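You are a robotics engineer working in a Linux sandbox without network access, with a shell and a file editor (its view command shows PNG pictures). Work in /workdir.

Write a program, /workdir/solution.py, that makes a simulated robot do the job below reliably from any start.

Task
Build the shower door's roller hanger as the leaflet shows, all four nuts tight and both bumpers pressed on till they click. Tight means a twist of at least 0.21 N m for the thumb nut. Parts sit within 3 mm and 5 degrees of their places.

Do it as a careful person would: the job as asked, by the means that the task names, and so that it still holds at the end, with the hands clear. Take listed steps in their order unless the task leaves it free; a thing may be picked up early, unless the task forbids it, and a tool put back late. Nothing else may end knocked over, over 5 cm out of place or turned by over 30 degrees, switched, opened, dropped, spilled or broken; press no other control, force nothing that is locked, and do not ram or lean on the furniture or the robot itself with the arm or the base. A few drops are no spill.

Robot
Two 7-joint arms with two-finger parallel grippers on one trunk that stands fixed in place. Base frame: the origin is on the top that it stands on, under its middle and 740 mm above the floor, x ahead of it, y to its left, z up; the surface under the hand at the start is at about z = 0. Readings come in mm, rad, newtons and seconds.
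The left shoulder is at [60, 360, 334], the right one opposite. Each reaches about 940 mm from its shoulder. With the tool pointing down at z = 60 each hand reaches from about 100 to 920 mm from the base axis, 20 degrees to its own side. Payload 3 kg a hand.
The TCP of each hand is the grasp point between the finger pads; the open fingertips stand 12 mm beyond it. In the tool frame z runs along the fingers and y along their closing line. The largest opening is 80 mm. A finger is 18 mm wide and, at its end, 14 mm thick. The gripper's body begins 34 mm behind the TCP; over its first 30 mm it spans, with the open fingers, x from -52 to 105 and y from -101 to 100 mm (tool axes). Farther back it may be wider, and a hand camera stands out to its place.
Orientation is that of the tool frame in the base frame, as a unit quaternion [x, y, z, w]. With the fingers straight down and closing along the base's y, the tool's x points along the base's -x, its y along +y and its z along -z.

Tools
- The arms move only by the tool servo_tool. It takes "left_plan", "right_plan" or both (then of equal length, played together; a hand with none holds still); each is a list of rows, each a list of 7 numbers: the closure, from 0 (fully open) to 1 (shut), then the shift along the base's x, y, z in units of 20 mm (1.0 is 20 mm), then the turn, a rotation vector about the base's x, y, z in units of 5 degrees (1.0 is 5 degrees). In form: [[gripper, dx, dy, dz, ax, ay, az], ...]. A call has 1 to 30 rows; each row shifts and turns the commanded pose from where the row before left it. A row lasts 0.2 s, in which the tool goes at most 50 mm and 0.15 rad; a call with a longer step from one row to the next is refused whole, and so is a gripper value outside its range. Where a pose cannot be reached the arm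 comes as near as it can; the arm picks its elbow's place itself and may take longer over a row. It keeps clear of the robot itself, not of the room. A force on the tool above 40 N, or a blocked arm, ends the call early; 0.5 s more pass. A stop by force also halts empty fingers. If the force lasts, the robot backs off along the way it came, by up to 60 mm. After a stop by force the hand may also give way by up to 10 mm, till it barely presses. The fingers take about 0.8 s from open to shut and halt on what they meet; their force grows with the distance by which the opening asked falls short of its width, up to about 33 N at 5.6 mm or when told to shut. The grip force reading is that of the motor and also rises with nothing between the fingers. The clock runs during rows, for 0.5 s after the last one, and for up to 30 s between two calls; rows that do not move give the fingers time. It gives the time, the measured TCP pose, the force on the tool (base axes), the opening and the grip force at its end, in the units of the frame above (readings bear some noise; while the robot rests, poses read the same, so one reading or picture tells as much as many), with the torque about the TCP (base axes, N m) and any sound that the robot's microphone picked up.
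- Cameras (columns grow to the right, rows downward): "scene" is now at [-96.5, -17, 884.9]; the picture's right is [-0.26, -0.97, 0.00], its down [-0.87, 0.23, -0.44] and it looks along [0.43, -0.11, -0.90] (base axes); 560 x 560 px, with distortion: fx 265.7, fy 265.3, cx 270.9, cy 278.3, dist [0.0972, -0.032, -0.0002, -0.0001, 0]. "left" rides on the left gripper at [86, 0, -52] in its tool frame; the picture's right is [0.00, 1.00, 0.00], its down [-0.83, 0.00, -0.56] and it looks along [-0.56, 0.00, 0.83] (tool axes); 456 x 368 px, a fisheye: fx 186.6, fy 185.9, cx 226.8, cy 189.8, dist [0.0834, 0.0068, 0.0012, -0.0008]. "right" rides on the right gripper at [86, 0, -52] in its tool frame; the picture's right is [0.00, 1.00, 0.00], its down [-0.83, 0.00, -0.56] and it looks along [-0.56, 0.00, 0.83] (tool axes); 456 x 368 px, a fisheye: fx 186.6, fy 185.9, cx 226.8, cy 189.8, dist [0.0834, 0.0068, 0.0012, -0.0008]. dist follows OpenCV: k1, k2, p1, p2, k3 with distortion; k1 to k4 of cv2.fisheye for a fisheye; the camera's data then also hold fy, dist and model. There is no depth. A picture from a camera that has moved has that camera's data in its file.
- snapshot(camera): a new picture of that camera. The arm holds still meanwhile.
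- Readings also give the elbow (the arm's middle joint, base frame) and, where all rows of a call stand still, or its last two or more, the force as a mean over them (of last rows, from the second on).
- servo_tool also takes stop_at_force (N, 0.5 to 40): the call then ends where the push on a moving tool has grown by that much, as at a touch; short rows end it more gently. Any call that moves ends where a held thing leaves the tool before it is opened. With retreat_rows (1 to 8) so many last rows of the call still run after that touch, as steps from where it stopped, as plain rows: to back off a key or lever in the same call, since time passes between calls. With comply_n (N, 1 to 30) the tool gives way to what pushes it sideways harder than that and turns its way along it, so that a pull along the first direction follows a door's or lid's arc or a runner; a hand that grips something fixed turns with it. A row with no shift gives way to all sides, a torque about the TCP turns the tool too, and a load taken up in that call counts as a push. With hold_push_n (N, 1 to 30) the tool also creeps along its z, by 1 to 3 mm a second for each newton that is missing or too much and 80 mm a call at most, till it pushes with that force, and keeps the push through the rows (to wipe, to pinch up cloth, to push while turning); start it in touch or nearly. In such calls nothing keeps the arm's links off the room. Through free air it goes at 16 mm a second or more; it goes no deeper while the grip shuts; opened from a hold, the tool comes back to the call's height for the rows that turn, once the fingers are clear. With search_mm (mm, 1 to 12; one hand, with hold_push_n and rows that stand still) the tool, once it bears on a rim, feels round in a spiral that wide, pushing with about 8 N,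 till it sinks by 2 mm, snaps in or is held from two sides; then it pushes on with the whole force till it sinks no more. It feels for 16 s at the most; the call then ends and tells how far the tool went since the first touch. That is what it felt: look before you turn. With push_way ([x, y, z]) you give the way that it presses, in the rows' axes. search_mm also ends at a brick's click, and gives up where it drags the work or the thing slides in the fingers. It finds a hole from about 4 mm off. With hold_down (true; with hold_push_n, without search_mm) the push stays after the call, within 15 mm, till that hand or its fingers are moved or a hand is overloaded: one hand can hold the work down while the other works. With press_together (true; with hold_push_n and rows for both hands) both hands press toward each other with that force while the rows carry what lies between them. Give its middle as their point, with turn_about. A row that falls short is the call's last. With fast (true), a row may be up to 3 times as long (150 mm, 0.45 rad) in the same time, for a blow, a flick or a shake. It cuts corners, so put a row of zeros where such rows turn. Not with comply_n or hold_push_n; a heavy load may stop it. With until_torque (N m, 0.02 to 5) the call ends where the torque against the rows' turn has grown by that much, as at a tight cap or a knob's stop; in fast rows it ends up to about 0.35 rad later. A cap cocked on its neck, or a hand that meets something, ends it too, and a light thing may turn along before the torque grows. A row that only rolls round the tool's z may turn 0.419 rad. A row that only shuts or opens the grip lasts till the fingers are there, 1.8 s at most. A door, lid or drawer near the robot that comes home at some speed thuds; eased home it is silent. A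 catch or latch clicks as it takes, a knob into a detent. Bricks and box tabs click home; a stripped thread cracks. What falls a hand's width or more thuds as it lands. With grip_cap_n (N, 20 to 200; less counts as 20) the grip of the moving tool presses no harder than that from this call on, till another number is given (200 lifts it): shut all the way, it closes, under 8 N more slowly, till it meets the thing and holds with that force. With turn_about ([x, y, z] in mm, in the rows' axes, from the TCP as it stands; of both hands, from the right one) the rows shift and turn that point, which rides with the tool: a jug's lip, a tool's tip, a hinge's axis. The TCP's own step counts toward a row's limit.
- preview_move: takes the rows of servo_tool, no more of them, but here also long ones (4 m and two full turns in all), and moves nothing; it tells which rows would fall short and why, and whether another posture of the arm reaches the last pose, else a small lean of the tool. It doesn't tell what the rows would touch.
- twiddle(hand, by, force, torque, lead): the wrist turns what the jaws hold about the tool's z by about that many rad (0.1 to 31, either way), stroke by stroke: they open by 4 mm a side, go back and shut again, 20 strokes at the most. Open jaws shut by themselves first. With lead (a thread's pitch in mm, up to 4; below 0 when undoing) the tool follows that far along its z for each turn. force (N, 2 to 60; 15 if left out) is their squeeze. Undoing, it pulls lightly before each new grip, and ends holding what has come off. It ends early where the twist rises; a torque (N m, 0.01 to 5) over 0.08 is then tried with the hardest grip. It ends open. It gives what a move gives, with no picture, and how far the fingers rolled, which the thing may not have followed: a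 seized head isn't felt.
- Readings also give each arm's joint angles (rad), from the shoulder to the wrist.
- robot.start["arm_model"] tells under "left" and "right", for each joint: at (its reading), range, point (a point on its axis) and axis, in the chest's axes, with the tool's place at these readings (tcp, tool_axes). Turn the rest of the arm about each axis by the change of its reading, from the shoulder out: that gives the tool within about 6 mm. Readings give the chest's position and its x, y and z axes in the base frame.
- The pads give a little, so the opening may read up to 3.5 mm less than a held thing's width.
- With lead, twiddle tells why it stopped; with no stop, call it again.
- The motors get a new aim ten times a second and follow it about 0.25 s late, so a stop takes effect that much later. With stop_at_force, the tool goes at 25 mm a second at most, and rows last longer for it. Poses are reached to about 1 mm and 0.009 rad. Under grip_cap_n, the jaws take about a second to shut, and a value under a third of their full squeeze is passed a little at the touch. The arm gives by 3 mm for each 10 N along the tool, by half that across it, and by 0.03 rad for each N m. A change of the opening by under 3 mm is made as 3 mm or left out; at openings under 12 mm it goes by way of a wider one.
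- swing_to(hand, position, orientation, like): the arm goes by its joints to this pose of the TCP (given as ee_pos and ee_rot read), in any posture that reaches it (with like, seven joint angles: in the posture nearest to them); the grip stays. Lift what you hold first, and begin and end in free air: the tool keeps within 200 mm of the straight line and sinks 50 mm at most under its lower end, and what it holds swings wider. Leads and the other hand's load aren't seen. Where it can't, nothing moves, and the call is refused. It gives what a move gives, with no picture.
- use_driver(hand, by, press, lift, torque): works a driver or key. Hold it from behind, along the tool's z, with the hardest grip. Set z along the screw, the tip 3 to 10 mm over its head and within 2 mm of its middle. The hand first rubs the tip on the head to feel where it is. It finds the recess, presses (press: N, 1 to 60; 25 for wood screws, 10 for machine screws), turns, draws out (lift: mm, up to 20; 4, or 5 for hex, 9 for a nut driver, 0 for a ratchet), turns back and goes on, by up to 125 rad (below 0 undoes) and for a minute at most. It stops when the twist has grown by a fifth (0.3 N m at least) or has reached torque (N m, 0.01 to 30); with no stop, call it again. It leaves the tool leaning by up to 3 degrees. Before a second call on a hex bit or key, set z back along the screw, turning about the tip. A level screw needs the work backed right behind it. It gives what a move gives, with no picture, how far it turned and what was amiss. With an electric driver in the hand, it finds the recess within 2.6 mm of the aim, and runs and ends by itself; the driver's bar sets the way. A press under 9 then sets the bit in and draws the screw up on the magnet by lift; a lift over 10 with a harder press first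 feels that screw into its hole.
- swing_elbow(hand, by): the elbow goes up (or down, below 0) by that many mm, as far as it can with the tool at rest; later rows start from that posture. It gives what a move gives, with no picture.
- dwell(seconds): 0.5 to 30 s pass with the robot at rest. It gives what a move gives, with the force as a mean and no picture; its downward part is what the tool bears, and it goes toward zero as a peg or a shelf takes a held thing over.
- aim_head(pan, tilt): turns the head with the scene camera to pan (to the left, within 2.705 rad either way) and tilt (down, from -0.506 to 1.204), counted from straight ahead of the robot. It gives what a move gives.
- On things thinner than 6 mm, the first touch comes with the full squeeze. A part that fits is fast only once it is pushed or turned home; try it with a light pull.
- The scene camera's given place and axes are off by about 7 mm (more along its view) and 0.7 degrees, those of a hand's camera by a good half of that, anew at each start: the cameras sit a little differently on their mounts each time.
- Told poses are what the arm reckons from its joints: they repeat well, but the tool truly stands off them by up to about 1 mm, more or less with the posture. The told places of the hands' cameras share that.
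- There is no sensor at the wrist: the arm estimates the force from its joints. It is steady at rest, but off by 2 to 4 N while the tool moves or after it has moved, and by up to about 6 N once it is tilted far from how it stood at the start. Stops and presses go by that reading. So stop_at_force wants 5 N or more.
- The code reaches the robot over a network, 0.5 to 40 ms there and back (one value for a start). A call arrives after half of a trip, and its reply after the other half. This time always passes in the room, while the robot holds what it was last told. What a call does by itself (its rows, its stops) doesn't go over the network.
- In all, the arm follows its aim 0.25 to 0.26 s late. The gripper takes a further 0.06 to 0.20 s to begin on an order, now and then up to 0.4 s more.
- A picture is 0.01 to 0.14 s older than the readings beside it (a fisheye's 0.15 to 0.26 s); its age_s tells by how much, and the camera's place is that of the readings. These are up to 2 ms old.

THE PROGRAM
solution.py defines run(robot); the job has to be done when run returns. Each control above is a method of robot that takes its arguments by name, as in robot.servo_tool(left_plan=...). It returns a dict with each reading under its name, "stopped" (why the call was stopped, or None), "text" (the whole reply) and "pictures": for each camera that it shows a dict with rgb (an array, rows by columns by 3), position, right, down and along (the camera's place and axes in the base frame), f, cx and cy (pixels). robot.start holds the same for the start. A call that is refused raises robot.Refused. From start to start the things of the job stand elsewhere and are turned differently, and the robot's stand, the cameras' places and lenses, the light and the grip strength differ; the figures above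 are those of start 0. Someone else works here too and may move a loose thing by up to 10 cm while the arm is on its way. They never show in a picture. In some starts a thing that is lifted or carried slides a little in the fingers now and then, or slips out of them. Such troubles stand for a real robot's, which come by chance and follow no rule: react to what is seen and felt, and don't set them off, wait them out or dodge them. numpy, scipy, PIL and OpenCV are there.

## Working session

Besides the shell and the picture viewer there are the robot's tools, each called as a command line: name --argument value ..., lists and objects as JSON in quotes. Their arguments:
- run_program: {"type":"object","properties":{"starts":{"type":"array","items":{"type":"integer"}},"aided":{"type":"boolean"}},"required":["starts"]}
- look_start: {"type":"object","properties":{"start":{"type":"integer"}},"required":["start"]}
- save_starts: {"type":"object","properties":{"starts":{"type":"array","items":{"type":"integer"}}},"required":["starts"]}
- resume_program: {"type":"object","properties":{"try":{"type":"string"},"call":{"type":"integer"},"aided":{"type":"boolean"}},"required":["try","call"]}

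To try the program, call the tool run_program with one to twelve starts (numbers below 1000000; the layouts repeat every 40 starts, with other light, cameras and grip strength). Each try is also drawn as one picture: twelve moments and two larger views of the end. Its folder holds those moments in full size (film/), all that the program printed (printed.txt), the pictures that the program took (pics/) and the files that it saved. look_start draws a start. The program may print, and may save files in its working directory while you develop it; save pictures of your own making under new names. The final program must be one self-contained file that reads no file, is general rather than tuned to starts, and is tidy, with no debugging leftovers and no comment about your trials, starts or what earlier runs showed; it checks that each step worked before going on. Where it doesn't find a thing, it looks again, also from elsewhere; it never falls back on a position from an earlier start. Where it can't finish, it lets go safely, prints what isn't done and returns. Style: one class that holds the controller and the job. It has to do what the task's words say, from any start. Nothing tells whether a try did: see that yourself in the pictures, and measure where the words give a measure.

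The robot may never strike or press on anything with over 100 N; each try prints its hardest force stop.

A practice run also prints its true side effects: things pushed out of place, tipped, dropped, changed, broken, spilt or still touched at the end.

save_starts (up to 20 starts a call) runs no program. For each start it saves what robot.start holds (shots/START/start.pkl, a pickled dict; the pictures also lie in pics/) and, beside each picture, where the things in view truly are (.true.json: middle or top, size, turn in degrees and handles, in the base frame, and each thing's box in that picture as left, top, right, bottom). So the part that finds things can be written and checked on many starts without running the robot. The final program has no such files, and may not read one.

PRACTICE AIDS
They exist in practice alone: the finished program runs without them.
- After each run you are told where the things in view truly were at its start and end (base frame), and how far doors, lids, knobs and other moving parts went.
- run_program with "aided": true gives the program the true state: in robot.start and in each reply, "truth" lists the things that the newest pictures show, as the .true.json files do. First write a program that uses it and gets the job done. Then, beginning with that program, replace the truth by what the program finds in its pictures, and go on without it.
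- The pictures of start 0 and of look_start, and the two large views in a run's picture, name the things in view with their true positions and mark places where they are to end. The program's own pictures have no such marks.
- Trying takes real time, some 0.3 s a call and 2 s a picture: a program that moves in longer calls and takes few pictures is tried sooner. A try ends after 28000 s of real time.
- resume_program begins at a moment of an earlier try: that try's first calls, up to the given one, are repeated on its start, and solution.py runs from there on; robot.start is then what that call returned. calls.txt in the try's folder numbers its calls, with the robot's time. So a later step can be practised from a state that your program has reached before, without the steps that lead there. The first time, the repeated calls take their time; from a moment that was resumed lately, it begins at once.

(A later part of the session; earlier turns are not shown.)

run_program --starts '[142,22,62,3]' --aided true

```text
start 142: the program ran to its end; ended at 777 s after 325 calls; force stops 0; side effects: none; picture: runs/033_start142/film.png
truly, at the start (base frame, mm): gasket strip middle [98.0, -182.0, 14.0], turned -130.0 degrees; clamp bar middle [152.0, -227.0, 15.0], turned -130.0 degrees; axle bush middle [612.0, 268.0, 10.0], turned 26.0 degrees; door roller middle [505.0, 149.0, 8.0], turned -68.0 degrees; thick washer middle [438.0, 52.0, 21.0], turned -127.0 degrees; pane sleeve middle [454.0, 331.0, 5.0], turned 65.0 degrees; axle bush middle [182.0, 165.0, 10.0], turned -111.0 degrees; door roller middle [323.0, 138.0, 8.0], turned 118.0 degrees; thick washer middle [402.0, 4.0, 21.0], turned -127.0 degrees; pane sleeve middle [271.0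, 365.0, 5.0], turned 144.0 degrees; thumb nut middle [6.0, -188.0, 6.0], turned -13.0 degrees; thumb nut middle [-12.0, -95.0, 6.0], turned -12.0 degrees; end bumper middle [29.0, -141.0, 9.0], turned 83.0 degrees; thumb nut middle [288.0, -76.0, 6.0], turned -129.0 degrees; thumb nut middle [-112.0, 60.0, 6.0], turned -105.0 degrees; end bumper middle [11.0, 142.0, 9.0], turned -126.0 degrees
truly, at the end (base frame, mm): gasket strip middle [98.0, -182.0, 14.0], turned -130.0 degrees; clamp bar middle [152.0, -227.0, 15.0], turned -130.0 degrees; axle bush middle [612.0, 268.0, 10.0], turned 26.0 degrees; door roller middle [505.0, 149.0, 8.0], turned -68.0 degrees; thick washer middle [438.0, 52.0, 21.0], turned -127.0 degrees; pane sleeve middle [454.0, 331.0, 5.0], turned 65.0 degrees; axle bush middle [182.0, 165.0, 10.0], turned -111.0 degrees; door roller middle [323.0, 138.0, 8.0], turned 118.0 degrees; thick washer middle [402.0, 4.0, 21.0], turned -127.0 degrees; pane sleeve middle [271.0, 365.0, 5.0], turned 144.0 degrees; thumb nut middle [6.0, -188.0, 6.0], turned -13.0 degrees; thumb nut middle [-12.0, -95.0, 6.0], turned -12.0 degrees; end bumper middle [29.0, -141.0, 9.0], turned 83.0 degrees; thumb nut middle [288.0, -76.0, 6.0], turned -129.0 degrees; thumb nut middle [-112.0, 60.0, 6.0], turned -105.0 degrees; end bumper middle [11.0, 142.0, 9.0], turned -126.0 degrees
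18 rounds

start 22: the program ran to its end; ended at 778 s after 355 calls; force stops 0; side effects: none; picture: runs/033_start22/film.png
truly, at the start (base frame, mm): gasket strip middle [98.0, -182.0, 14.0], turned -130.0 degrees; clamp bar middle [152.0, -227.0, 15.0], turned -130.0 degrees; axle bush middle [612.0, 268.0, 10.0], turned 26.0 degrees; door roller middle [505.0, 149.0, 8.0], turned -68.0 degrees; thick washer middle [438.0, 52.0, 21.0], turned -127.0 degrees; pane sleeve middle [454.0, 331.0, 5.0], turned 65.0 degrees; axle bush middle [182.0, 165.0, 10.0], turned -111.0 degrees; door roller middle [323.0, 138.0, 8.0], turned 118.0 degrees; thick washer middle [402.0, 4.0, 21.0], turned -127.0 degrees; pane sleeve middle [271.0, 365.0, 5.0], turned 144.0 degrees; thumb nut middle [6.0, -188.0, 6.0], turned -13.0 degrees; thumb nut middle [-12.0, -95.0, 6.0], turned -12.0 degrees; end bumper middle [29.0, -141.0, 9.0], turned 83.0 degrees; thumb nut middle [288.0, -76.0, 6.0], turned -129.0 degrees; thumb nut middle [-112.0, 60.0, 6.0], turned -105.0 degrees; end bumper middle [11.0, 142.0, 9.0], turned -126.0 degrees
truly, at the end (base frame, mm): gasket strip middle [98.0, -182.0, 14.0], turned -130.0 degrees; clamp bar middle [152.0, -227.0, 15.0], turned -130.0 degrees; axle bush middle [612.0, 268.0, 10.0], turned 26.0 degrees; door roller middle [505.0, 149.0, 8.0], turned -68.0 degrees; thick washer middle [438.0, 52.0, 21.0], turned -127.0 degrees; pane sleeve middle [454.0, 331.0, 5.0], turned 65.0 degrees; axle bush middle [182.0, 165.0, 10.0], turned -111.0 degrees; door roller middle [323.0, 138.0, 8.0], turned 118.0 degrees; thick washer middle [402.0, 4.0, 21.0], turned -127.0 degrees; pane sleeve middle [271.0, 365.0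, 5.0], turned 144.0 degrees; thumb nut middle [6.0, -188.0, 6.0], turned -13.0 degrees; thumb nut middle [-12.0, -95.0, 6.0], turned -12.0 degrees; end bumper middle [29.0, -141.0, 9.0], turned 83.0 degrees; thumb nut middle [288.0, -76.0, 6.0], turned -129.0 degrees; thumb nut middle [-112.0, 60.0, 6.0], turned -105.0 degrees; end bumper middle [11.0, 142.0, 9.0], turned -126.0 degrees
19 rounds

start 62: the program ran to its end; ended at 770 s after 362 calls; force stops 0; side effects: none; picture: runs/033_start62/film.png
truly, at the start (base frame, mm): gasket strip middle [98.0, -182.0, 14.0], turned -130.0 degrees; clamp bar middle [152.0, -227.0, 15.0], turned -130.0 degrees; axle bush middle [612.0, 268.0, 10.0], turned 26.0 degrees; door roller middle [505.0, 149.0, 8.0], turned -68.0 degrees; thick washer middle [438.0, 52.0, 21.0], turned -127.0 degrees; pane sleeve middle [454.0, 331.0, 5.0], turned 65.0 degrees; axle bush middle [182.0, 165.0, 10.0], turned -111.0 degrees; door roller middle [323.0, 138.0, 8.0], turned 118.0 degrees; thick washer middle [402.0, 4.0, 21.0], turned -127.0 degrees; pane sleeve middle [271.0, 365.0, 5.0], turned 144.0 degrees; thumb nut middle [6.0, -188.0, 6.0], turned -13.0 degrees; thumb nut middle [-12.0, -95.0, 6.0], turned -12.0 degrees; end bumper middle [29.0, -141.0, 9.0], turned 83.0 degrees; thumb nut middle [288.0, -76.0, 6.0], turned -129.0 degrees; thumb nut middle [-112.0, 60.0, 6.0], turned -105.0 degrees; end bumper middle [11.0, 142.0, 9.0], turned -126.0 degrees
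truly, at the end (base frame, mm): gasket strip middle [98.0, -182.0, 14.0], turned -130.0 degrees; clamp bar middle [152.0, -227.0, 15.0], turned -130.0 degrees; axle bush middle [612.0, 268.0, 10.0], turned 26.0 degrees; door roller middle [505.0, 149.0, 8.0], turned -68.0 degrees; thick washer middle [438.0, 52.0, 21.0], turned -127.0 degrees; axle bush middle [182.0, 165.0, 10.0], turned -111.0 degrees; door roller middle [323.0, 138.0, 8.0], turned 118.0 degrees; thick washer middle [402.0, 4.0, 21.0], turned -127.0 degrees; pane sleeve middle [271.0, 365.0, 5.0], turned 144.0 degrees; thumb nut middle [6.0, -188.0, 6.0], turned -13.0 degrees; thumb nut middle [-12.0, -95.0, 6.0], turned -12.0 degrees; end bumper middle [29.0, -141.0, 9.0], turned 83.0 degrees; thumb nut middle [288.0, -76.0, 6.0], turned -129.0 degrees; thumb nut middle [-112.0, 60.0, 6.0], turned -105.0 degrees; end bumper middle [11.0, 142.0, 9.0], turned -126.0 degrees
19 rounds

start 3: the program crashed; ended at 206 s after 160 calls; force stops 0; side effects: none; picture: runs/033_start3/film.png
truly, at the start (base frame, mm): gasket strip middle [344.0, -148.0, 14.0], turned -118.0 degrees; clamp bar middle [406.0, -181.0, 15.0], turned -118.0 degrees; axle bush middle [383.0, 274.0, 10.0], turned 143.0 degrees; door roller middle [75.0, 85.0, 8.0], turned 134.0 degrees; thick washer middle [264.0, 388.0, 21.0], turned -58.0 degrees; pane sleeve middle [413.0, 498.0, 5.0], turned -76.0 degrees; axle bush middle [170.0, 136.0, 10.0], turned -73.0 degrees; door roller middle [317.0, 573.0, 8.0], turned 54.0 degrees; thick washer middle [295.0, 337.0, 21.0], turned -58.0 degrees; pane sleeve middle [202.0, 248.0, 5.0], turned 145.0 degrees; thumb nut middle [254.0, -90.0, 6.0],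 turned -7.0 degrees; thumb nut middle [156.0, 29.0, 6.0], turned -71.0 degrees; end bumper middle [449.0, -77.0, 9.0], turned -94.0 degrees; thumb nut middle [261.0, -242.0, 6.0], turned 71.0 degrees; thumb nut middle [396.0, 50.0, 6.0], turned -119.0 degrees; end bumper middle [120.0, -68.0, 9.0], turned -96.0 degrees
truly, at the end (base frame, mm): gasket strip middle [344.0, -148.0, 14.0], turned -118.0 degrees; clamp bar middle [406.0, -181.0, 15.0], turned -118.0 degrees; axle bush middle [383.0, 274.0, 10.0], turned 143.0 degrees; door roller middle [75.0, 85.0, 8.0], turned 134.0 degrees; thick washer middle [264.0, 388.0, 21.0], turned -58.0 degrees; pane sleeve middle [413.0, 498.0, 5.0], turned -76.0 degrees; axle bush middle [170.0, 136.0, 10.0], turned -73.0 degrees; thick washer middle [295.0, 337.0, 21.0], turned -58.0 degrees; pane sleeve middle [202.0, 248.0, 5.0], turned 145.0 degrees; thumb nut middle [254.0, -90.0, 6.0], turned -7.0 degrees; thumb nut middle [156.0, 29.0, 6.0], turned -71.0 degrees; end bumper middle [449.0, -77.0, 9.0], turned -94.0 degrees; thumb nut middle [261.0, -242.0, 6.0], turned 71.0 degrees; thumb nut middle [396.0, 50.0, 6.0], turned -119.0 degrees; end bumper middle [120.0, -68.0, 9.0], turned -96.0 degrees
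the left arm finds no way back
Traceback (most recent call last):
  File "solution.py", line 2022, in run
    b=Stress(robot); b.build()
                     ~~~~~~~^^
  File "solution.py", line 2015, in build
    if got<3 and s.look_from(h,c+80*heading(b)): got+=1
                 ~~~~~~~~~~~^^^^^^^^^^^^^^^^^^^
  File "solution.py", line 1046, in look_from
    return self.look(hand) if self.approach(sorted(options, key=lambda option: option.cost)[:4]) else None
                              ~~~~~~~~~~~~~^^^^^^^^^^^^^^^^^^^^^^^^^^^^^^^^^^^^^^^^^^^^^^^^^^^^^
  File "solution.py", line 958, in approach
    if fresh_posture and not self.untwist(hand):
                             ~~~~~~~~~~~~^^^^^^
  File "solution.py", line 970, in untwist
    self.park(hand, limit=0.35)
    ~~~~~~~~~^^^^^^^^^^^^^^^^^^
  File "solution.py", line 991, in park
    self.go_home(hand)
    ~~~~~~~~~~~~^^^^^^
  File "solution.py", line 1008, in go_home
    self.move(hand, shifted(self.pose(hand), UP * max(0, 320 - self.pose(hand)[2])))
    ~~~~~~~~~^^^^^^^^^^^^^^^^^^^^^^^^^^^^^^^^^^^^^^^^^^^^^^^^^^^^^^^^^^^^^^^^^^^^^^^
  File "solution.py", line 934, in move
    if self.glide(hand, *stops, **options)["stopped"]:
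       ~~~~~~~~~~^^^^^^^^^^^^^^^^^^^^^^^^^
  File "solution.py", line 674, in glide
    return self.play(hand, rows + [self.row(hand)] * still, **options)
           ~~~~~~~~~^^^^^^^^^^^^^^^^^^^^^^^^^^^^^^^^^^^^^^^^^^^^^^^^^^
  File "solution.py", line 635, in play
    reply = self.call("servo_tool", **{hand + "_plan": rows[first:first + count]}, **options)
  File "solution.py", line 595, in call
    reply = getattr(self.robot, control)(**arguments)
  File "solution.py", line 1922, in f
    try: r=getattr(s.r,name)(**k)
           ~~~~~~~~~~~~~~~~~^^^^^
Refused: row 1 steps farther than a row can; nothing moved
```

```bash
cd /workdir; cut -c1-260 runs/033_start3/log.txt | tail -75
```

```text
156 #73 PARKED True 8.6
156 #74   preview left_ left hand would fall short: row 23, 24, 25, 26, 27, 28, 29 (row 23: the arm would meet the robot's body; short by 9.0 mm and 0.035 rad; another posture of the arm reaches
156 #75   preview left_ left hand would fall short: row 18, 19, 20, 21, 22, 23, 24 (row 18: the arm would meet the robot's body; short by 77.0 mm and 0.367 rad; another posture of the arm reache
156 #76   preview left_ left hand would fall short: row 23, 24, 25, 26, 27, 28, 29 (row 23: the arm would meet the robot's body; short by 9.0 mm and 0.035 rad; another posture of the arm reaches
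156 #77   preview left_ left hand would fall short: row 24, 25, 26, 27, 28 (row 24: the arm would meet the robot's body; short by 35.0 mm and 0.122 rad; another posture of the arm reaches the la
156 #78   preview left_ left hand would fall short: row 24, 25 (row 24: the arm would meet the robot's body; short by 59.0 mm and 0.349 rad; another posture of the arm reaches the last pose)
170 #82   preview left_ left hand would fall short: row 4, 5, 6, 7, 8, 9, 10, 11, 12, 13, 14, 15, 16, 17 (row 4: the arm would meet the robot's body; short by 40.0 mm and 0.14 rad; another postu
170 #83   preview left_ left hand would fall short: row 4, 5, 6, 7, 8, 9, 10, 11, 12, 13, 14, 15, 16, 17 (row 4: the arm would meet the robot's body; short by 40.0 mm and 0.14 rad; another postu
170 #84   preview left_ left hand would fall short: row 4, 5, 6, 7, 8, 9, 10, 11, 12, 13, 14, 15, 16, 17, 18, 19, 20 (row 4: the arm would meet the robot's body; short by 40.0 mm and 0.14 rad; a
170 #85   preview left_ left hand would fall short: row 4, 5, 6, 7, 8, 9, 10, 11, 12, 13, 14, 15, 16, 17 (row 4: the arm would meet the robot's body; short by 40.0 mm and 0.14 rad; another postu
170 #86   preview left_ left hand would fall short: row 4, 5, 6, 7, 8, 9, 10, 11, 12, 13, 14, 15, 16, 17 (row 4: the arm would meet the robot's body; short by 40.0 mm and 0.14 rad; another postu
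170 #87   preview left_ left hand would fall short: row 4, 5, 6, 7, 8, 9, 10, 11, 12, 13, 14, 15, 16, 17, 18, 19, 20 (row 4: the arm would meet the robot's body; short by 40.0 mm and 0.14 rad; a
170 #88   preview left_ left hand would fall short: row 4, 5, 6, 7, 8, 9, 10, 11, 12, 13, 14, 15, 16, 17, 18, 19, 20, 21, 22, 23, 24, 25, 26, 27, 28 (row 4: the arm would meet the robot's body; 
170 #89   preview left_ left hand would fall short: row 4, 5, 6, 7, 8, 9, 10, 11, 12, 13, 14, 15, 16, 17, 18, 19, 20, 21, 22, 23, 24, 25, 26, 27, 28 (row 4: the arm would meet the robot's body; 
170 #90   preview left_ left hand would fall short: row 4, 5, 6, 7, 8, 9, 10, 11, 12, 13, 14, 15, 16, 17, 18, 19, 20, 21, 22, 23, 24, 25, 26, 27, 28, 29, 30 (row 4: the arm would meet the robot'
170 #91   preview left_ left hand would fall short: row 5 (row 5: the arm would meet the robot's body; short by 13.0 mm and 0.07 rad; another posture of the arm reaches the last pose)
170 #92   preview left_ left hand would fall short: row 5 (row 5: the arm would meet the robot's body; short by 13.0 mm and 0.07 rad; another posture of the arm reaches the last pose)
170 #93   preview left_ left hand would fall short: row 5 (row 5: the arm would meet the robot's body; short by 13.0 mm and 0.07 rad; another posture of the arm reaches the last pose)
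170 #94 swing_elbow left [-60.6, 354.1, 637.1] None
172 #95   preview left_ left hand would fall short: row 4, 5, 6, 7, 8, 9, 10, 11, 12, 13, 14, 15, 16, 17, 18, 19, 20, 21, 22, 23, 24, 25, 26, 27, 28 (row 4: the arm would meet the robot's body; 
172 #96   preview left_ left hand would fall short: row 4, 5, 6, 7, 8, 9, 10, 11, 12, 13, 14, 15, 16, 17, 18, 19, 20, 21, 22, 23, 24, 25, 26, 27, 28 (row 4: the arm would meet the robot's body; 
172 #97   preview left_ left hand would fall short: row 4, 5, 6, 7, 8, 9, 10, 11, 12, 13, 14, 15, 16, 17, 18, 19, 20, 21, 22, 23, 24, 25, 26, 27, 28, 29, 30 (row 4: the arm would meet the robot'
172 #98   preview left_ left hand would fall short: row 5 (row 5: the arm would meet the robot's body; short by 13.0 mm and 0.07 rad; another posture of the arm reaches the last pose)
172 #99   preview left_ left hand would fall short: row 5 (row 5: the arm would meet the robot's body; short by 13.0 mm and 0.07 rad; another posture of the arm reaches the last pose)
172 #100   preview left_ left hand would fall short: row 5 (row 5: the arm would meet the robot's body; short by 13.0 mm and 0.07 rad; another posture of the arm reaches the last pose)
174 #102 REFUSED swing_to it found no way there; nothing moved
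182 #106   preview left_ left hand would fall short: row 6, 7, 8, 9, 10, 11, 12, 13, 14 (row 6: joint 7 at its end (1 is at the shoulder); short by 36.0 mm and 0.227 rad; another posture of the a
182 #107   preview left_ left hand would fall short: row 7, 8, 9, 10, 11, 12, 13, 14, 15 (row 7: joint 2, 7 at its end (1 is at the shoulder); short by 33.0 mm and 0.209 rad; another posture of t
182 #108   preview left_ left hand would fall short: row 9, 10, 11, 12, 13, 14, 15, 16, 17, 18 (row 9: joint 2, 7 at its end (1 is at the shoulder); short by 6.0 mm and 0.035 rad; another posture
182 #109   preview left_ left hand would fall short: row 7, 8, 9, 10, 11, 12, 13, 14, 15, 16, 17 (row 7: joint 7 at its end (1 is at the shoulder); short by 28.0 mm and 0.175 rad; another posture
182 #110   preview left_ left hand would fall short: row 6, 7, 8, 9, 10, 11, 12, 13, 14, 15, 16, 17, 18 (row 6: joint 7 at its end (1 is at the shoulder); short by 21.0 mm and 0.175 rad; another 
182 #111   preview left_ left hand would fall short: row 10, 11, 12, 13, 14, 15, 16, 17, 18, 19, 20, 21, 22, 23 (row 10: joint 7 at its end (1 is at the shoulder); short by 36.0 mm and 0.175 rad;
182 #112 swing_elbow left [-23.1, 436.8, 639.9] None
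183 #113   preview left_ left hand would fall short: row 6, 7, 8, 9, 10, 11, 12, 13, 14 (row 6: joint 7 at its end (1 is at the shoulder); short by 37.0 mm and 0.244 rad; another posture of the a
183 #114   preview left_ left hand would fall short: row 7, 8, 9, 10, 11, 12, 13, 14, 15 (row 7: joint 2, 7 at its end (1 is at the shoulder); short by 33.0 mm and 0.209 rad; another posture of t
183 #115   preview left_ left hand would fall short: row 9, 10, 11, 12, 13, 14, 15, 16, 17, 18 (row 9: joint 2, 7 at its end (1 is at the shoulder); short by 6.0 mm and 0.035 rad; another posture
183 #116   preview left_ left hand would fall short: row 7, 8, 9, 10, 11, 12, 13, 14, 15, 16, 17 (row 7: joint 7 at its end (1 is at the shoulder); short by 29.0 mm and 0.175 rad; another posture
183 #117   preview left_ left hand would fall short: row 6, 7, 8, 9, 10, 11, 12, 13, 14, 15, 16, 17, 18 (row 6: joint 7 at its end (1 is at the shoulder); short by 21.0 mm and 0.175 rad; another 
183 #118   preview left_ left hand would fall short: row 10, 11, 12, 13, 14, 15, 16, 17, 18, 19, 20, 21, 22, 23 (row 10: joint 7 at its end (1 is at the shoulder); short by 36.0 mm and 0.175 rad;
185 #120 REFUSED swing_to it found no way there; nothing moved
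185 #120 MISHAP the left arm finds no way back
185 #121   preview left_ left hand would fall short: row 5, 6, 7, 8, 9, 10, 11, 12, 13, 14, 15, 16, 17, 18, 19, 20, 21 (row 5: joint 2, 7 at its end (1 is at the shoulder); short by 5.0 mm and 0.
185 #122   preview left_ left hand would fall short: row 4, 5, 6, 7, 8, 9, 10, 11, 12, 13, 14, 15 (row 4: joint 2, 7 at its end (1 is at the shoulder); short by 9.0 mm and 0.279 rad; another post
185 #123   preview left_ left hand would fall short: row 4, 5, 6, 7, 8, 9, 10, 11, 12, 13, 14, 15 (row 4: joint 2, 7 at its end (1 is at the shoulder); short by 9.0 mm and 0.279 rad; another post
185 #124   preview left_ left hand would fall short: row 4, 5, 6, 7, 8, 9, 10, 11, 12, 13, 14, 15, 20 (row 4: joint 2, 7 at its end (1 is at the shoulder); short by 9.0 mm and 0.279 rad; another 
185 #125   preview left_ left hand would fall short: row 4, 5, 6, 7, 8, 9, 10, 11, 12, 13, 14, 15, 19, 20, 21, 22, 23, 24 (row 4: joint 2, 7 at its end (1 is at the shoulder); short by 9.0 mm and
185 #126   preview left_ left hand would fall short: row 4, 5, 6, 7, 8, 9, 10, 11, 12, 13, 14, 15, 20 (row 4: joint 2, 7 at its end (1 is at the shoulder); short by 9.0 mm and 0.279 rad; another 
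185 #127   preview left_ left hand would fall short: row 6, 7, 8, 9, 10, 11, 12, 13, 14 (row 6: joint 2, 7 at its end (1 is at the shoulder); short by 32.0 mm and 0.209 rad; another posture of th
185 #128   preview left_ left hand would fall short: row 6, 7, 8, 9, 10, 11, 12, 13, 14 (row 6: joint 2, 7 at its end (1 is at the shoulder); short by 32.0 mm and 0.209 rad; another posture of th
185 #129   preview left_ left hand would fall short: row 6, 7, 8, 9, 10, 11, 12, 13, 14 (row 6: joint 2, 7 at its end (1 is at the shoulder); short by 32.0 mm and 0.209 rad; another posture of th
185 #130   preview left_ left hand would fall short: row 9, 10, 11, 12, 13, 14, 15, 16, 17, 18, 19 (row 9: joint 7 at its end (1 is at the shoulder); short by 28.0 mm and 0.175 rad; another postu
185 #131   preview left_ left hand would fall short: row 11, 12, 13, 14, 15, 16, 17, 18, 19, 20, 21, 22, 23, 24 (row 11: joint 7 at its end (1 is at the shoulder); short by 35.0 mm and 0.175 rad;
185 #132   preview left_ left hand would fall short: row 7, 8, 9, 10, 11, 12, 13, 14, 15 (row 7: joint 2, 7 at its end (1 is at the shoulder); short by 26.0 mm and 0.157 rad; another posture of t
185 #133 swing_elbow left [159.1, 443.0, 634.0] None
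187 #134   preview left_ left hand would fall short: row 6, 7, 8, 9, 10, 11, 12, 13, 14 (row 6: joint 2, 7 at its end (1 is at the shoulder); short by 32.0 mm and 0.209 rad; another posture of th
187 #135   preview left_ left hand would fall short: row 6, 7, 8, 9, 10, 11, 12, 13, 14 (row 6: joint 2, 7 at its end (1 is at the shoulder); short by 32.0 mm and 0.209 rad; another posture of th
187 #136   preview left_ left hand would fall short: row 6, 7, 8, 9, 10, 11, 12, 13, 14 (row 6: joint 2, 7 at its end (1 is at the shoulder); short by 32.0 mm and 0.209 rad; another posture of th
187 #137   preview left_ left hand would fall short: row 9, 10, 11, 12, 13, 14, 15, 16, 17, 18, 19 (row 9: joint 7 at its end (1 is at the shoulder); short by 28.0 mm and 0.175 rad; another postu
187 #138   preview left_ left hand would fall short: row 11, 12, 13, 14, 15, 16, 17, 18, 19, 20, 21, 22, 23, 24 (row 11: joint 7 at its end (1 is at the shoulder); short by 35.0 mm and 0.175 rad;
187 #139   preview left_ left hand would fall short: row 7, 8, 9, 10, 11, 12, 13, 14, 15 (row 7: joint 2, 7 at its end (1 is at the shoulder); short by 26.0 mm and 0.157 rad; another posture of t
188 #141 REFUSED swing_to it found no way there; nothing moved
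205 #147   preview left_ left hand would fall short: row 1, 2, 3, 4, 5, 6, 7, 8, 9 (row 1: joint 2, 7 at its end (1 is at the shoulder); short by 1.0 mm and 0.157 rad; another posture of the arm 
205 #148   preview left_ left hand would fall short: row 1, 2, 3, 4, 5, 6, 7, 8, 9 (row 1: joint 2, 7 at its end (1 is at the shoulder); short by 1.0 mm and 0.157 rad; another posture of the arm 
205 #149   preview left_ left hand would fall short: row 1, 2, 3, 4, 5, 6, 7, 8, 9 (row 1: joint 2, 7 at its end (1 is at the shoulder); short by 1.0 mm and 0.157 rad; another posture of the arm 
205 #150   preview left_ left hand would fall short: row 1, 2, 3, 4, 5, 6, 7, 8, 9, 10, 11, 12, 13, 14, 15, 16, 17, 18, 19 (row 1: joint 2, 7 at its end (1 is at the shoulder); short by 1.0 mm an
205 #151   preview left_ left hand would fall short: row 1, 2, 3, 4, 5, 6, 7, 8, 9, 10, 11, 12, 13, 14, 15, 16, 17, 18, 19, 20 (row 1: joint 2, 7 at its end (1 is at the shoulder); short by 1.0 m
205 #152   preview left_ left hand would fall short: row 1, 2, 5, 6, 7, 8, 9, 10, 11, 12, 13, 14, 15 (row 1: joint 2, 7 at its end (1 is at the shoulder); short by 1.0 mm and 0.157 rad; another p
205 #153 swing_elbow left [48.2, 685.0, 366.9] None
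206 #154   preview left_ left hand would fall short: row 1, 2, 3, 4, 5, 6, 7, 8, 9 (row 1: joint 2, 7 at its end (1 is at the shoulder); short by 1.0 mm and 0.157 rad; another posture of the arm 
206 #155   preview left_ left hand would fall short: row 1, 2, 3, 4, 5, 6, 7, 8, 9 (row 1: joint 2, 7 at its end (1 is at the shoulder); short by 1.0 mm and 0.157 rad; another posture of the arm 
206 #156   preview left_ left hand would fall short: row 1, 2, 3, 4, 5, 6, 7, 8, 9 (row 1: joint 2, 7 at its end (1 is at the shoulder); short by 1.0 mm and 0.157 rad; another posture of the arm 
206 #157   preview left_ left hand would fall short: row 1, 2, 3, 4, 5, 6, 7, 8, 9, 10, 11, 12, 13, 14, 15, 16, 17, 18, 19 (row 1: joint 2, 7 at its end (1 is at the shoulder); short by 1.0 mm an
206 #158   preview left_ left hand would fall short: row 1, 2, 3, 4, 5, 6, 7, 8, 9, 10, 11, 12, 13, 14, 15, 16, 17, 18, 19, 20 (row 1: joint 2, 7 at its end (1 is at the shoulder); short by 1.0 m
206 #159   preview left_ left hand would fall short: row 1, 2, 5, 6, 7, 8, 9, 10, 11, 12, 13, 14, 15 (row 1: joint 2, 7 at its end (1 is at the shoulder); short by 1.0 mm and 0.157 rad; another p
206 #160 REFUSED servo_tool row 1 steps farther than a row can; nothing moved
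```

```bash
cd /workdir && for s in 142 22 62; do echo == $s; grep -v "preview\| map " runs/033_start$s/log.txt | grep -v " AT \|PARKED True\|swing_elbow" | cut -c1-130 | head -32 | tr '\n' ';'; echo; grep PARKED runs/033_start$s/log.txt | awk '{printf "%s:%d ",$4,$5}'; echo; done
```

```text
== 142
22 #20 cal left [ 2.56 -0.   -1.44 -1.01 -0.29  0.01 -0.02] [199.45  14.31  -0.    -0.78];62 #41 swing_to left [59.9, 390.0, 658.9] None;93 #49   forced fail;94 #50   forced fail;95 #51   forced refusal;107 #53   forced fail;108 #54   forced fail;110 #55   forced refusal;131 #61 swing_to left [57.0, 391.0, 659.0] None;224 #94 swing_to left [56.9, 391.0, 659.1] None;244 #101   forced fail;246 #102   forced fail;248 #103   forced refusal;258 #105   forced fail;259 #106   forced fail;260 #107   forced refusal;273 #112 swing_to left [57.0, 390.1, 658.9] None;307 #123 swing_to left [58.1, 390.0, 659.0] None;525 #220 swing_to left [58.0, 390.0, 659.0] None;581 #239 swing_to left [58.0, 390.1, 659.2] None;748 #315   forced fail;749 #316   forced fail;751 #317   forced refusal;755 #318   forced fail;756 #319   forced fail;757 #320   forced refusal;
True:14 True:40 True:9 True:0 True:13 True:32 True:11 True:9 True:8 True:0 True:5 True:10 True:13 True:5 True:8 True:10 True:9 True:29 
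== 22
21 #19 cal left [-0.73 -1.89  1.53  0.09  0.61  0.02  0.08] [198.65  13.5    0.    -0.79];105 #51   forced fail;106 #52   forced fail;108 #53   forced refusal;120 #55   forced fail;121 #56   forced fail;123 #57   forced refusal;215 #101 swing_to left [58.0, 389.2, 658.9] None;334 #171 REFUSED swing_to it found no way there; nothing moved;354 #180 swing_to left [61.0, 390.0, 658.9] None;411 #195   forced fail;412 #196   forced fail;414 #197   forced refusal;424 #199   forced fail;426 #200   forced fail;427 #201   forced refusal;446 #211 swing_to left [60.0, 389.0, 659.0] None;545 #249   forced fail;547 #250   forced fail;549 #251   forced refusal;559 #253   forced fail;560 #254   forced fail;562 #255   forced refusal;576 #260 swing_to left [58.1, 389.1, 659.0] None;700 #323   forced fail;702 #324   forced fail;704 #325   forced refusal;707 #326   forced fail;708 #327   forced fail;710 #328   forced refusal;774 #355 swing_to left [57.0, 389.9, 659.1] None;
True:0 True:30 True:5 True:10 True:15 True:0 True:7 True:5 True:14 True:40 True:7 True:8 True:10 True:34 True:8 True:9 True:5 True:28 True:15 
== 62
21 #20 cal left [-0.26 -0.05  0.46 -0.65  0.23 -0.21  0.01] [198.3   14.25   0.    -0.79];82 #51   forced fail;84 #52   forced fail;86 #53   forced refusal;97 #55   forced fail;98 #56   forced fail;100 #57   forced refusal;107 #73 REFUSED swing_to it found no way there; nothing moved;123 #91 swing_to left [60.1, 388.9, 658.8] None;216 #123 swing_to left [58.9, 390.0, 659.0] None;270 #140   forced fail;270 #141   forced fail;272 #142   forced refusal;282 #144   forced fail;284 #145   forced fail;286 #146   forced refusal;345 #169 swing_to left [58.1, 389.0, 659.3] None;366 #192 REFUSED swing_to it found no way there; nothing moved;380 #197 swing_to left [57.0, 390.0, 658.9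] None;409 #208 swing_to left [57.0, 389.9, 659.0] None;440 #227   forced fail;440 #228   forced fail;443 #230   forced refusal;449 #236   forced fail;450 #237   forced fail;452 #239   forced refusal;560 #288   forced fail;561 #289   forced fail;562 #290   forced refusal;566 #291   forced fail;566 #292   forced fail;568 #293   forced refusal;
True:12 True:45 True:8 True:12 True:16 True:35 True:11 True:21 True:8 True:24 True:8 True:10 True:10 True:26 True:14 True:11 True:13 True:0 True:14 
```

```bash
cd /workdir && ls && cat mk.sh && wc -l src/*.py && cat src/b0_motion.py
```

```text
base.py
cam.py
ex1.py
ex2.py
ex3.py
ex4.py
ex5.py
ex6.py
mk.sh
pics
runs
shots
solution.py
src
start0
tmp
#!/bin/bash
# mk.sh [final]
export LC_ALL=C; cd /workdir
if [ "$1" = final ]; then cat src/[a-y]*.py > solution.py; else cat src/[a-z]*.py > solution.py; fi
python3 -m pyflakes solution.py 2>/dev/null | head; python3 -c "import solution" && wc -l solution.py
   135 src/a0_head.py
   141 src/a1_shapes.py
   281 src/a2_vision.py
   240 src/b0_motion.py
   226 src/c0_plan.py
   305 src/d0_look.py
   323 src/e0_handle.py
   256 src/f0_job.py
     2 src/y0_run.py
    84 src/z_debug.py
  1993 total
class HangerBuilder:
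    """The controller and the job."""

    def __init__(self, robot):
        self.robot = robot
        self.reading = dict(robot.start)
        self.chest = np.array(robot.start["chest position"], float)
        self.arm = {hand: SimpleNamespace(**{key: np.array(value) for key, value in model.items()})
                    for hand, model in robot.start["arm_model"].items()}
        self.closure = dict.fromkeys(HANDS, 0.0)
        self.camera_error = {camera: np.zeros(7) for camera in (*HANDS, "scene")}
        self.table_colour = {}
        self.park_poses = {}
        self.parked_spheres = {}
        self.plate = np.zeros(4)
        self.to_wall = None
        self.leaflet = None
        self.leaflet_score = 0.0
        self.things = []
        self.laid_nuts = []
        self.stands = []
        self.astray = set()
        self.bare_spots = set()
        self.tried = {hand: [] for hand in HANDS}
        self.ways_back = {hand: [] for hand in HANDS}
        self.done = []
        self.begun = None
        self.seat_hands = HANDS
        self.seat_lean = 0.0
        self.held = None
        self.last_seen = {}
        self.knocks = 0
        self.random = np.random.default_rng(0)

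    # ------------------------------------------------------------------ readings and rows

    def call(self, control, **arguments):
        reply = getattr(self.robot, control)(**arguments)
        self.reading.update(reply)
        held = self.held
        if held and (self.opening(held.hand) < held.least or "left the tool" in (reply["stopped"] or "")):
            self.held = None
            self.lose(held.kind, self.pose(held.hand)[:3])
            raise Mishap(f"the {held.kind.name} slipped out of the fingers")
        return reply

    def joints(self, hand):
        return np.array(self.reading[hand + "_joint angles"], float)

    def opening(self, hand):
        return float(self.reading[hand + "_gripper_width"])

    def axes(self, hand):
        return Rotation.from_quat(self.reading[hand + "_ee_rot"]).as_matrix()

    def pose(self, hand):
        axes, q = self.axes(hand), self.joints(hand)
        wound = self.sense(hand) * (q[0] + q[2] - q[4] * np.cos(q[5]) - q[6])
        yaw = wound + wrap(np.arctan2(-axes[0, 1], axes[1, 1]) - wound)
        return np.array([*self.reading[hand + "_ee_pos"], yaw, np.arctan2(axes[2, 0], -axes[2, 2])])

    def row(self, hand, shift=(0, 0, 0), turn=(0, 0, 0)):
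        return [self.closure[hand], *(float(v) / 20 for v in shift), *(float(v) / (5 * DEG) for v in turn)]

    def rows_through(self, hand, poses, start=None):
        """Rows to these poses from the measured pose, or from the pose given as the start."""
        place, axes = (self.pose(hand)[:3], self.axes(hand)) if start is None else (start[:3], tool_axes(start))
        turns = Rotation.from_matrix(np.concatenate([axes[None], tool_axes(poses)]))
        return [self.row(hand, shift, turn) for shift, turn in
                zip(np.diff(np.vstack([place, poses[:, :3]]), axis=0), (turns[1:] * turns[:-1].inv()).as_rotvec())]

    def play(self, hand, rows, **options):
        """Plays the rows; a few at a time, with an eye on the elbow, if that could reach the wall."""
        near_wall = self.leaflet is not None and self.wall_distance(self.shoulder(hand)) < 400
        cramped = near_wall and len(rows) > 1 and not options
        count = 3 if cramped else 30
        for first in range(0, len(rows), count):
            reply = self.call("servo_tool", **{hand + "_plan": rows[first:first + count]}, **options)
            if reply["stopped"]:
                break
            if cramped:
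                self.mind_elbow(hand)
        return reply

    def mind_elbow(self, hand):
        """Brings the elbow back on top if it has drifted toward the wall."""
        postures = np.vstack([self.joints(hand), self.posture(hand, self.pose(hand)[None])[0]])
        centres, radii = self.arm_spheres(hand, postures)
        gap, gap_on_top = (self.room_distance(centres) - radii)[:, 3:].min(1)
        if gap < min(110, gap_on_top - 25):
            self.call("swing_elbow", hand=hand, by=200)

    def path(self, hand, stops, step, turn, start=None):
        """Poses from stop to stop; long legs arc round the shoulder instead of cutting by it."""
        centre = self.shoulder(hand)[:2]
        start = self.pose(hand) if start is None else start
        poses = []
        for stop in stops:
            ends = np.array([start, stop], float)
            radius = np.linalg.norm(ends[:, :2] - centre, axis=1)
            bearing = np.arctan2(ends[:, 1] - centre[1], ends[:, 0] - centre[0])
            length = np.linalg.norm(ends[1, :3] - ends[0, :3])
            arcs = np.linalg.norm(ends[1, :2] - ends[0, :2]) > 120
            if arcs:
                length = np.linalg.norm([np.ptp(radius), np.ptp(bearing) * radius.max(), np.ptp(ends[:, 2])])
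            count = int(max(1, np.ceil(length / step), np.ceil(np.linalg.norm(ends[1, 3:] - ends[0, 3:]) / turn)))
            leg = np.linspace(*ends, count + 1)[1:]
            if arcs:
                radius, bearing = np.linspace(*radius, count + 1)[1:], np.linspace(*bearing, count + 1)[1:]
                leg[:, :2] = centre + radius[:, None] * np.c_[np.cos(bearing), np.sin(bearing)]
            poses.append(leg)
            start = ends[1]
        return np.vstack(poses)

    def glide(self, hand, *stops, step=45.0, still=0, **options):
        rows = self.rows_through(hand, self.path(hand, stops, step, 0.13))
        return self.play(hand, rows + [self.row(hand)] * still, **options)

    def set_opening(self, hand, opening):
        self.closure[hand] = float(np.clip(1 - opening / 80, 0, 1))

    def grip(self, hand, opening, **options):
        self.set_opening(hand, opening)
        return self.play(hand, [self.row(hand)], **options)

    # ------------------------------------------------------------------ kinematics and clearance

    def shoulder(self, hand):
        return self.arm[hand].point[0] + self.chest

    def round_shoulder(self, hand, bearing, radius):
        return (self.shoulder(hand) + radius * heading(bearing))[:2]

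    def sense(self, hand):
        return np.sign(self.arm[hand].axis[0][2])

    def bearing(self, hand, places):
        offset = np.asarray(places, float)[..., :2] - self.shoulder(hand)[:2]
        return np.arctan2(offset[..., 1], offset[..., 0])

    def forward(self, hand, q):
        """For many postures: points on the joints' axes, those axes, the TCP and the tool's axes."""
        arm = self.arm[hand]
        turn, shift = np.tile(np.eye(3), (len(q), 1, 1)), np.tile(self.chest, (len(q), 1))
        points, axes = [], []
        for point, axis, angle in zip(arm.point, unit(arm.axis), (q - arm.at).T):
            points.append(turn @ point + shift)
            axes.append(turn @ axis)
            turn = turn @ Rotation.from_rotvec(angle[:, None] * axis).as_matrix()
            shift = points[-1] - turn @ point
        return np.stack(points, 1), np.stack(axes, 1), turn @ arm.tcp + shift, turn @ arm.tool_axes.T

    def posture(self, hand, poses):
        """Joint angles with the elbow on top, and how far they stay from their limits (below 0: out of reach)."""
        axes, sense = tool_axes(poses), self.sense(hand)
        bearing = self.bearing(hand, poses[:, :3] - 200 * axes[..., 2])
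        q = np.tile([0, 0.4, 0, 2.1, 0, 0.5, 0], (len(poses), 1))
        q[:, 0], q[:, 6] = sense * bearing, sense * (bearing - poses[:, 3])
        for pull in [0.2] * 8 + [0.0] * 6:
            points, spins, tcp, now = self.forward(hand, q)
            turn = Rotation.from_matrix(axes @ now.transpose(0, 2, 1)).as_rotvec()
            error = np.hstack([(poses[:, :3] - tcp) / 300, turn])
            jacobian = np.concatenate([np.cross(spins, tcp[:, None] - points) / 300, spins], 2)
            untwist = -pull * q * [0, 0, 1, 0, 1, 0, 0]
            left = error - np.einsum("njk,nj->nk", jacobian, untwist)
            normal = jacobian.transpose(0, 2, 1) @ jacobian + 2e-3 * np.eye(6)
            change = untwist + (jacobian @ np.linalg.solve(normal, left[..., None]))[..., 0]
            q += change / np.maximum(1, np.abs(change).max(1, keepdims=True) / 0.5)
        low, high = self.arm[hand].range.T
        slack = np.minimum(q - low, high - q)
        slack[:, 3] = np.minimum(slack[:, 3], q[:, 3] - 0.65)
        return q, np.where(np.linalg.norm(error, axis=1) < 0.01, slack.min(1), -1.0)

    def arm_spheres(self, hand, q):
        """Spheres that fill the upper arm (the first seven) and the forearm, for many postures."""
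        points, axes, _, _ = self.forward(hand, q)
        shoulder, upper, elbow, wrist = (points[:, i] for i in (1, 2, 3, 4))
        fore = elbow + (wrist - elbow) - axes[:, 4] * np.sum((wrist - elbow) * axes[:, 4], -1, keepdims=True)
        centres = [shoulder + side * axes[:, 1] for side in (-70, 0, 70)]
        centres += [shoulder + share * (upper - shoulder) for share in (0.25, 0.5, 0.75, 1.0)]
        centres += [elbow + side * axes[:, 3] for side in (-55, 55)]
        centres += [fore + share * (wrist - fore) for share in (0.0, 0.25, 0.5, 0.75, 1.0)]
        centres += [wrist + side * axes[:, 5] for side in (-55, 55)]
        return np.stack(centres, 1), np.array([60.0] * 14 + [48.0] * 2)

    def robot_prisms(self):
        """The robot's fixed parts as they are, and the core of them from which it keeps its arms 25 mm away."""
        body = [prism((0, 0), 0, (0, 0), 50, 45), prism((10, 0), 0, (40, 20), 5, 110),
                prism((-20, 0), 0, (10, 0), 22, 900)]
        core = [prism((0, 0), 0, (0, 0), 29, 36), prism((-27, 0), 0, (0, 0), 14, 108)]
        for hand in HANDS:
            foot = self.shoulder(hand)
            body += [prism(foot, 0, (0, 0), 58, 390), prism(foot - [70, 0, 0], 0, (65, 74), 20, 18)]
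            core += [prism(foot, 0, (0, 0), 74, 140), prism(foot - [60, 0, 0], 0, (60, 0), 76, 87),
                     prism(foot - [97, 0, 0], 0, (70, 0), 89.5, 20)]
        return body, core

    def body_distance(self, points):
        return prism_distance(points, self.robot_prisms()[0]).min(-1)

    def leaflet_distance(self, points):
        x, y, yaw = self.leaflet
        foot = np.array([x, y, LEAFLET.foot])
        outline = prism(foot + LEAFLET.half[0] * heading(yaw), yaw, LEAFLET.half, 0, LEAFLET.top)
        normal = np.cos(LEAFLET.slope) * UP - np.sin(LEAFLET.slope) * heading(yaw)
        return np.maximum(prism_distance(points, outline)[..., 0], (points - foot) @ normal)

    def wall_distance(self, points):
        """A wall may stand right behind the leaflet."""
        return 2 * LEAFLET.half[0] - (points[..., :2] - self.leaflet[:2]) @ self.to_wall

    def room_distance(self, points):
        return np.minimum(self.leaflet_distance(points), self.wall_distance(points))

    def clearance(self, hand, poses, opening, prisms=()):
        """For each pose: the joints' slack and the gaps to the robot itself, to the room and to table and things."""
        q, slack = self.posture(hand, poses)
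        spheres = hand_spheres(opening)
        load = spheres_of(self.held) if self.held and self.held.hand == hand and self.held.kind.length else spheres[:0]
        spheres = np.vstack([load, spheres])
        centres = poses[:, None, :3] + spheres[:, :3] @ tool_axes(poses).transpose(0, 2, 1)
        arm, arm_radii = self.arm_spheres(hand, q)
        moving, radii = np.concatenate([centres, arm[:, 7:]], 1), np.r_[spheres[:, 3], arm_radii[7:]]
        fingers = np.r_[spheres[:, 2] > -30, np.zeros(len(arm_radii) - 7, bool)]
        slimmer = np.r_[np.where(spheres[:, 2] > -30, 4.5, 0) + np.where(spheres[:, 2] < -100, 3, 0),
                        np.full(len(arm_radii) - 7, 18)]
        body, core = (prism_distance(moving, parts).min(-1) for parts in self.robot_prisms())
        to_robot = np.minimum(body - 3, core + slimmer - 25)
        if OTHER[hand] in self.parked_spheres:
            parked = self.parked_spheres[OTHER[hand]]
            apart = np.linalg.norm(moving[:, :, None] - parked[:, :3], axis=-1) - parked[:, 3]
            to_robot = np.minimum(to_robot, apart.min(-1) - 25)
        to_own = np.linalg.norm(centres[:, :, None] - arm[:, None, :7], axis=-1).min(-1) - 72 - spheres[:, 3]
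        to_things = np.minimum(prism_distance(moving, prisms).min(-1, initial=999),
                               np.where(fingers, 999, moving[..., 2]))
        leaflet, wall = ((distance(moving) - radii).min(1) for distance in (self.leaflet_distance, self.wall_distance))
        return SimpleNamespace(slack=slack, robot=np.minimum((to_robot - radii).min(1), to_own.min(1)),
                               leaflet=leaflet, wall=wall, room=np.minimum(leaflet, wall),
                               things=(to_things - radii)[:, len(load):].min(1))
```

```bash
cd /workdir && grep -n "class Stress" -B3 -A80 solution.py | head -150
```

```text
1993-    print('t',b.reading['t'],'calls',b.robot.n,'previews',b.robot.prev,'looks',b.k,'cpu',round(time.process_time()))
1994-
1995-
1996:class Stress(Debug):
1997-    fail=0
1998-    def look(s,c): return s.real(c) if s.seeing else True
1999-    def travel(s,h,stops,*a,**k):
2000-        if s.fail and stops[0] is s.park_poses[h]: s.note('  forced fail'); return False
2001-        return super().travel(h,stops,*a,**k)
2002-    def swing_home(s,h):
2003-        if s.fail: s.fail-=1; s.note('  forced refusal'); return False
2004-        return super().swing_home(h)
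2005-    def build(s):
2006-        s.real=super().look; s.seeing=True
2007-        for hand in HANDS: s.move(hand, raised(s.pose(hand), LEAFLET.top + 70))
2008-        s.get_bearings(); s.choose_park_poses(); s.persist(s.calibrate,'left'); s.persist(s.survey,'left',s.plate[:3],lambda:False,260,True,2); s.seeing=False
2009-        n=0
2010-        while s.reading['t']<750:
2011-            h=HANDS[int(s.rng.random()<0.3)]; side=1 if h=='left' else -1; n+=1
2012-            c=np.array([s.rng.uniform(-60,80),side*s.rng.uniform(-20,140),190]); got=0
2013-            try:
2014-                for b in s.rng.uniform(0,TAU)+np.array([0,120,240,60,180,300])*DEG:
2015-                    if got<3 and s.look_from(h,c+80*heading(b)): got+=1
2016-                s.note('AT',h,got,s.pose(h),s.joints(h)); s.fail=2*(n%4==2) if len(s.ways_back[h])>1 else 0; t=s.reading['t']
2017-                s.park(h); s.note('PARKED',s.parked(h),s.reading['t']-t); s.fail=0
2018-            except Mishap as e: s.note('MISHAP',e); print(e); s.fail=0
2019-        print(n,'rounds')
2020-Debug0=Debug
2021-def run(robot):
2022-    b=Stress(robot); b.build()
```

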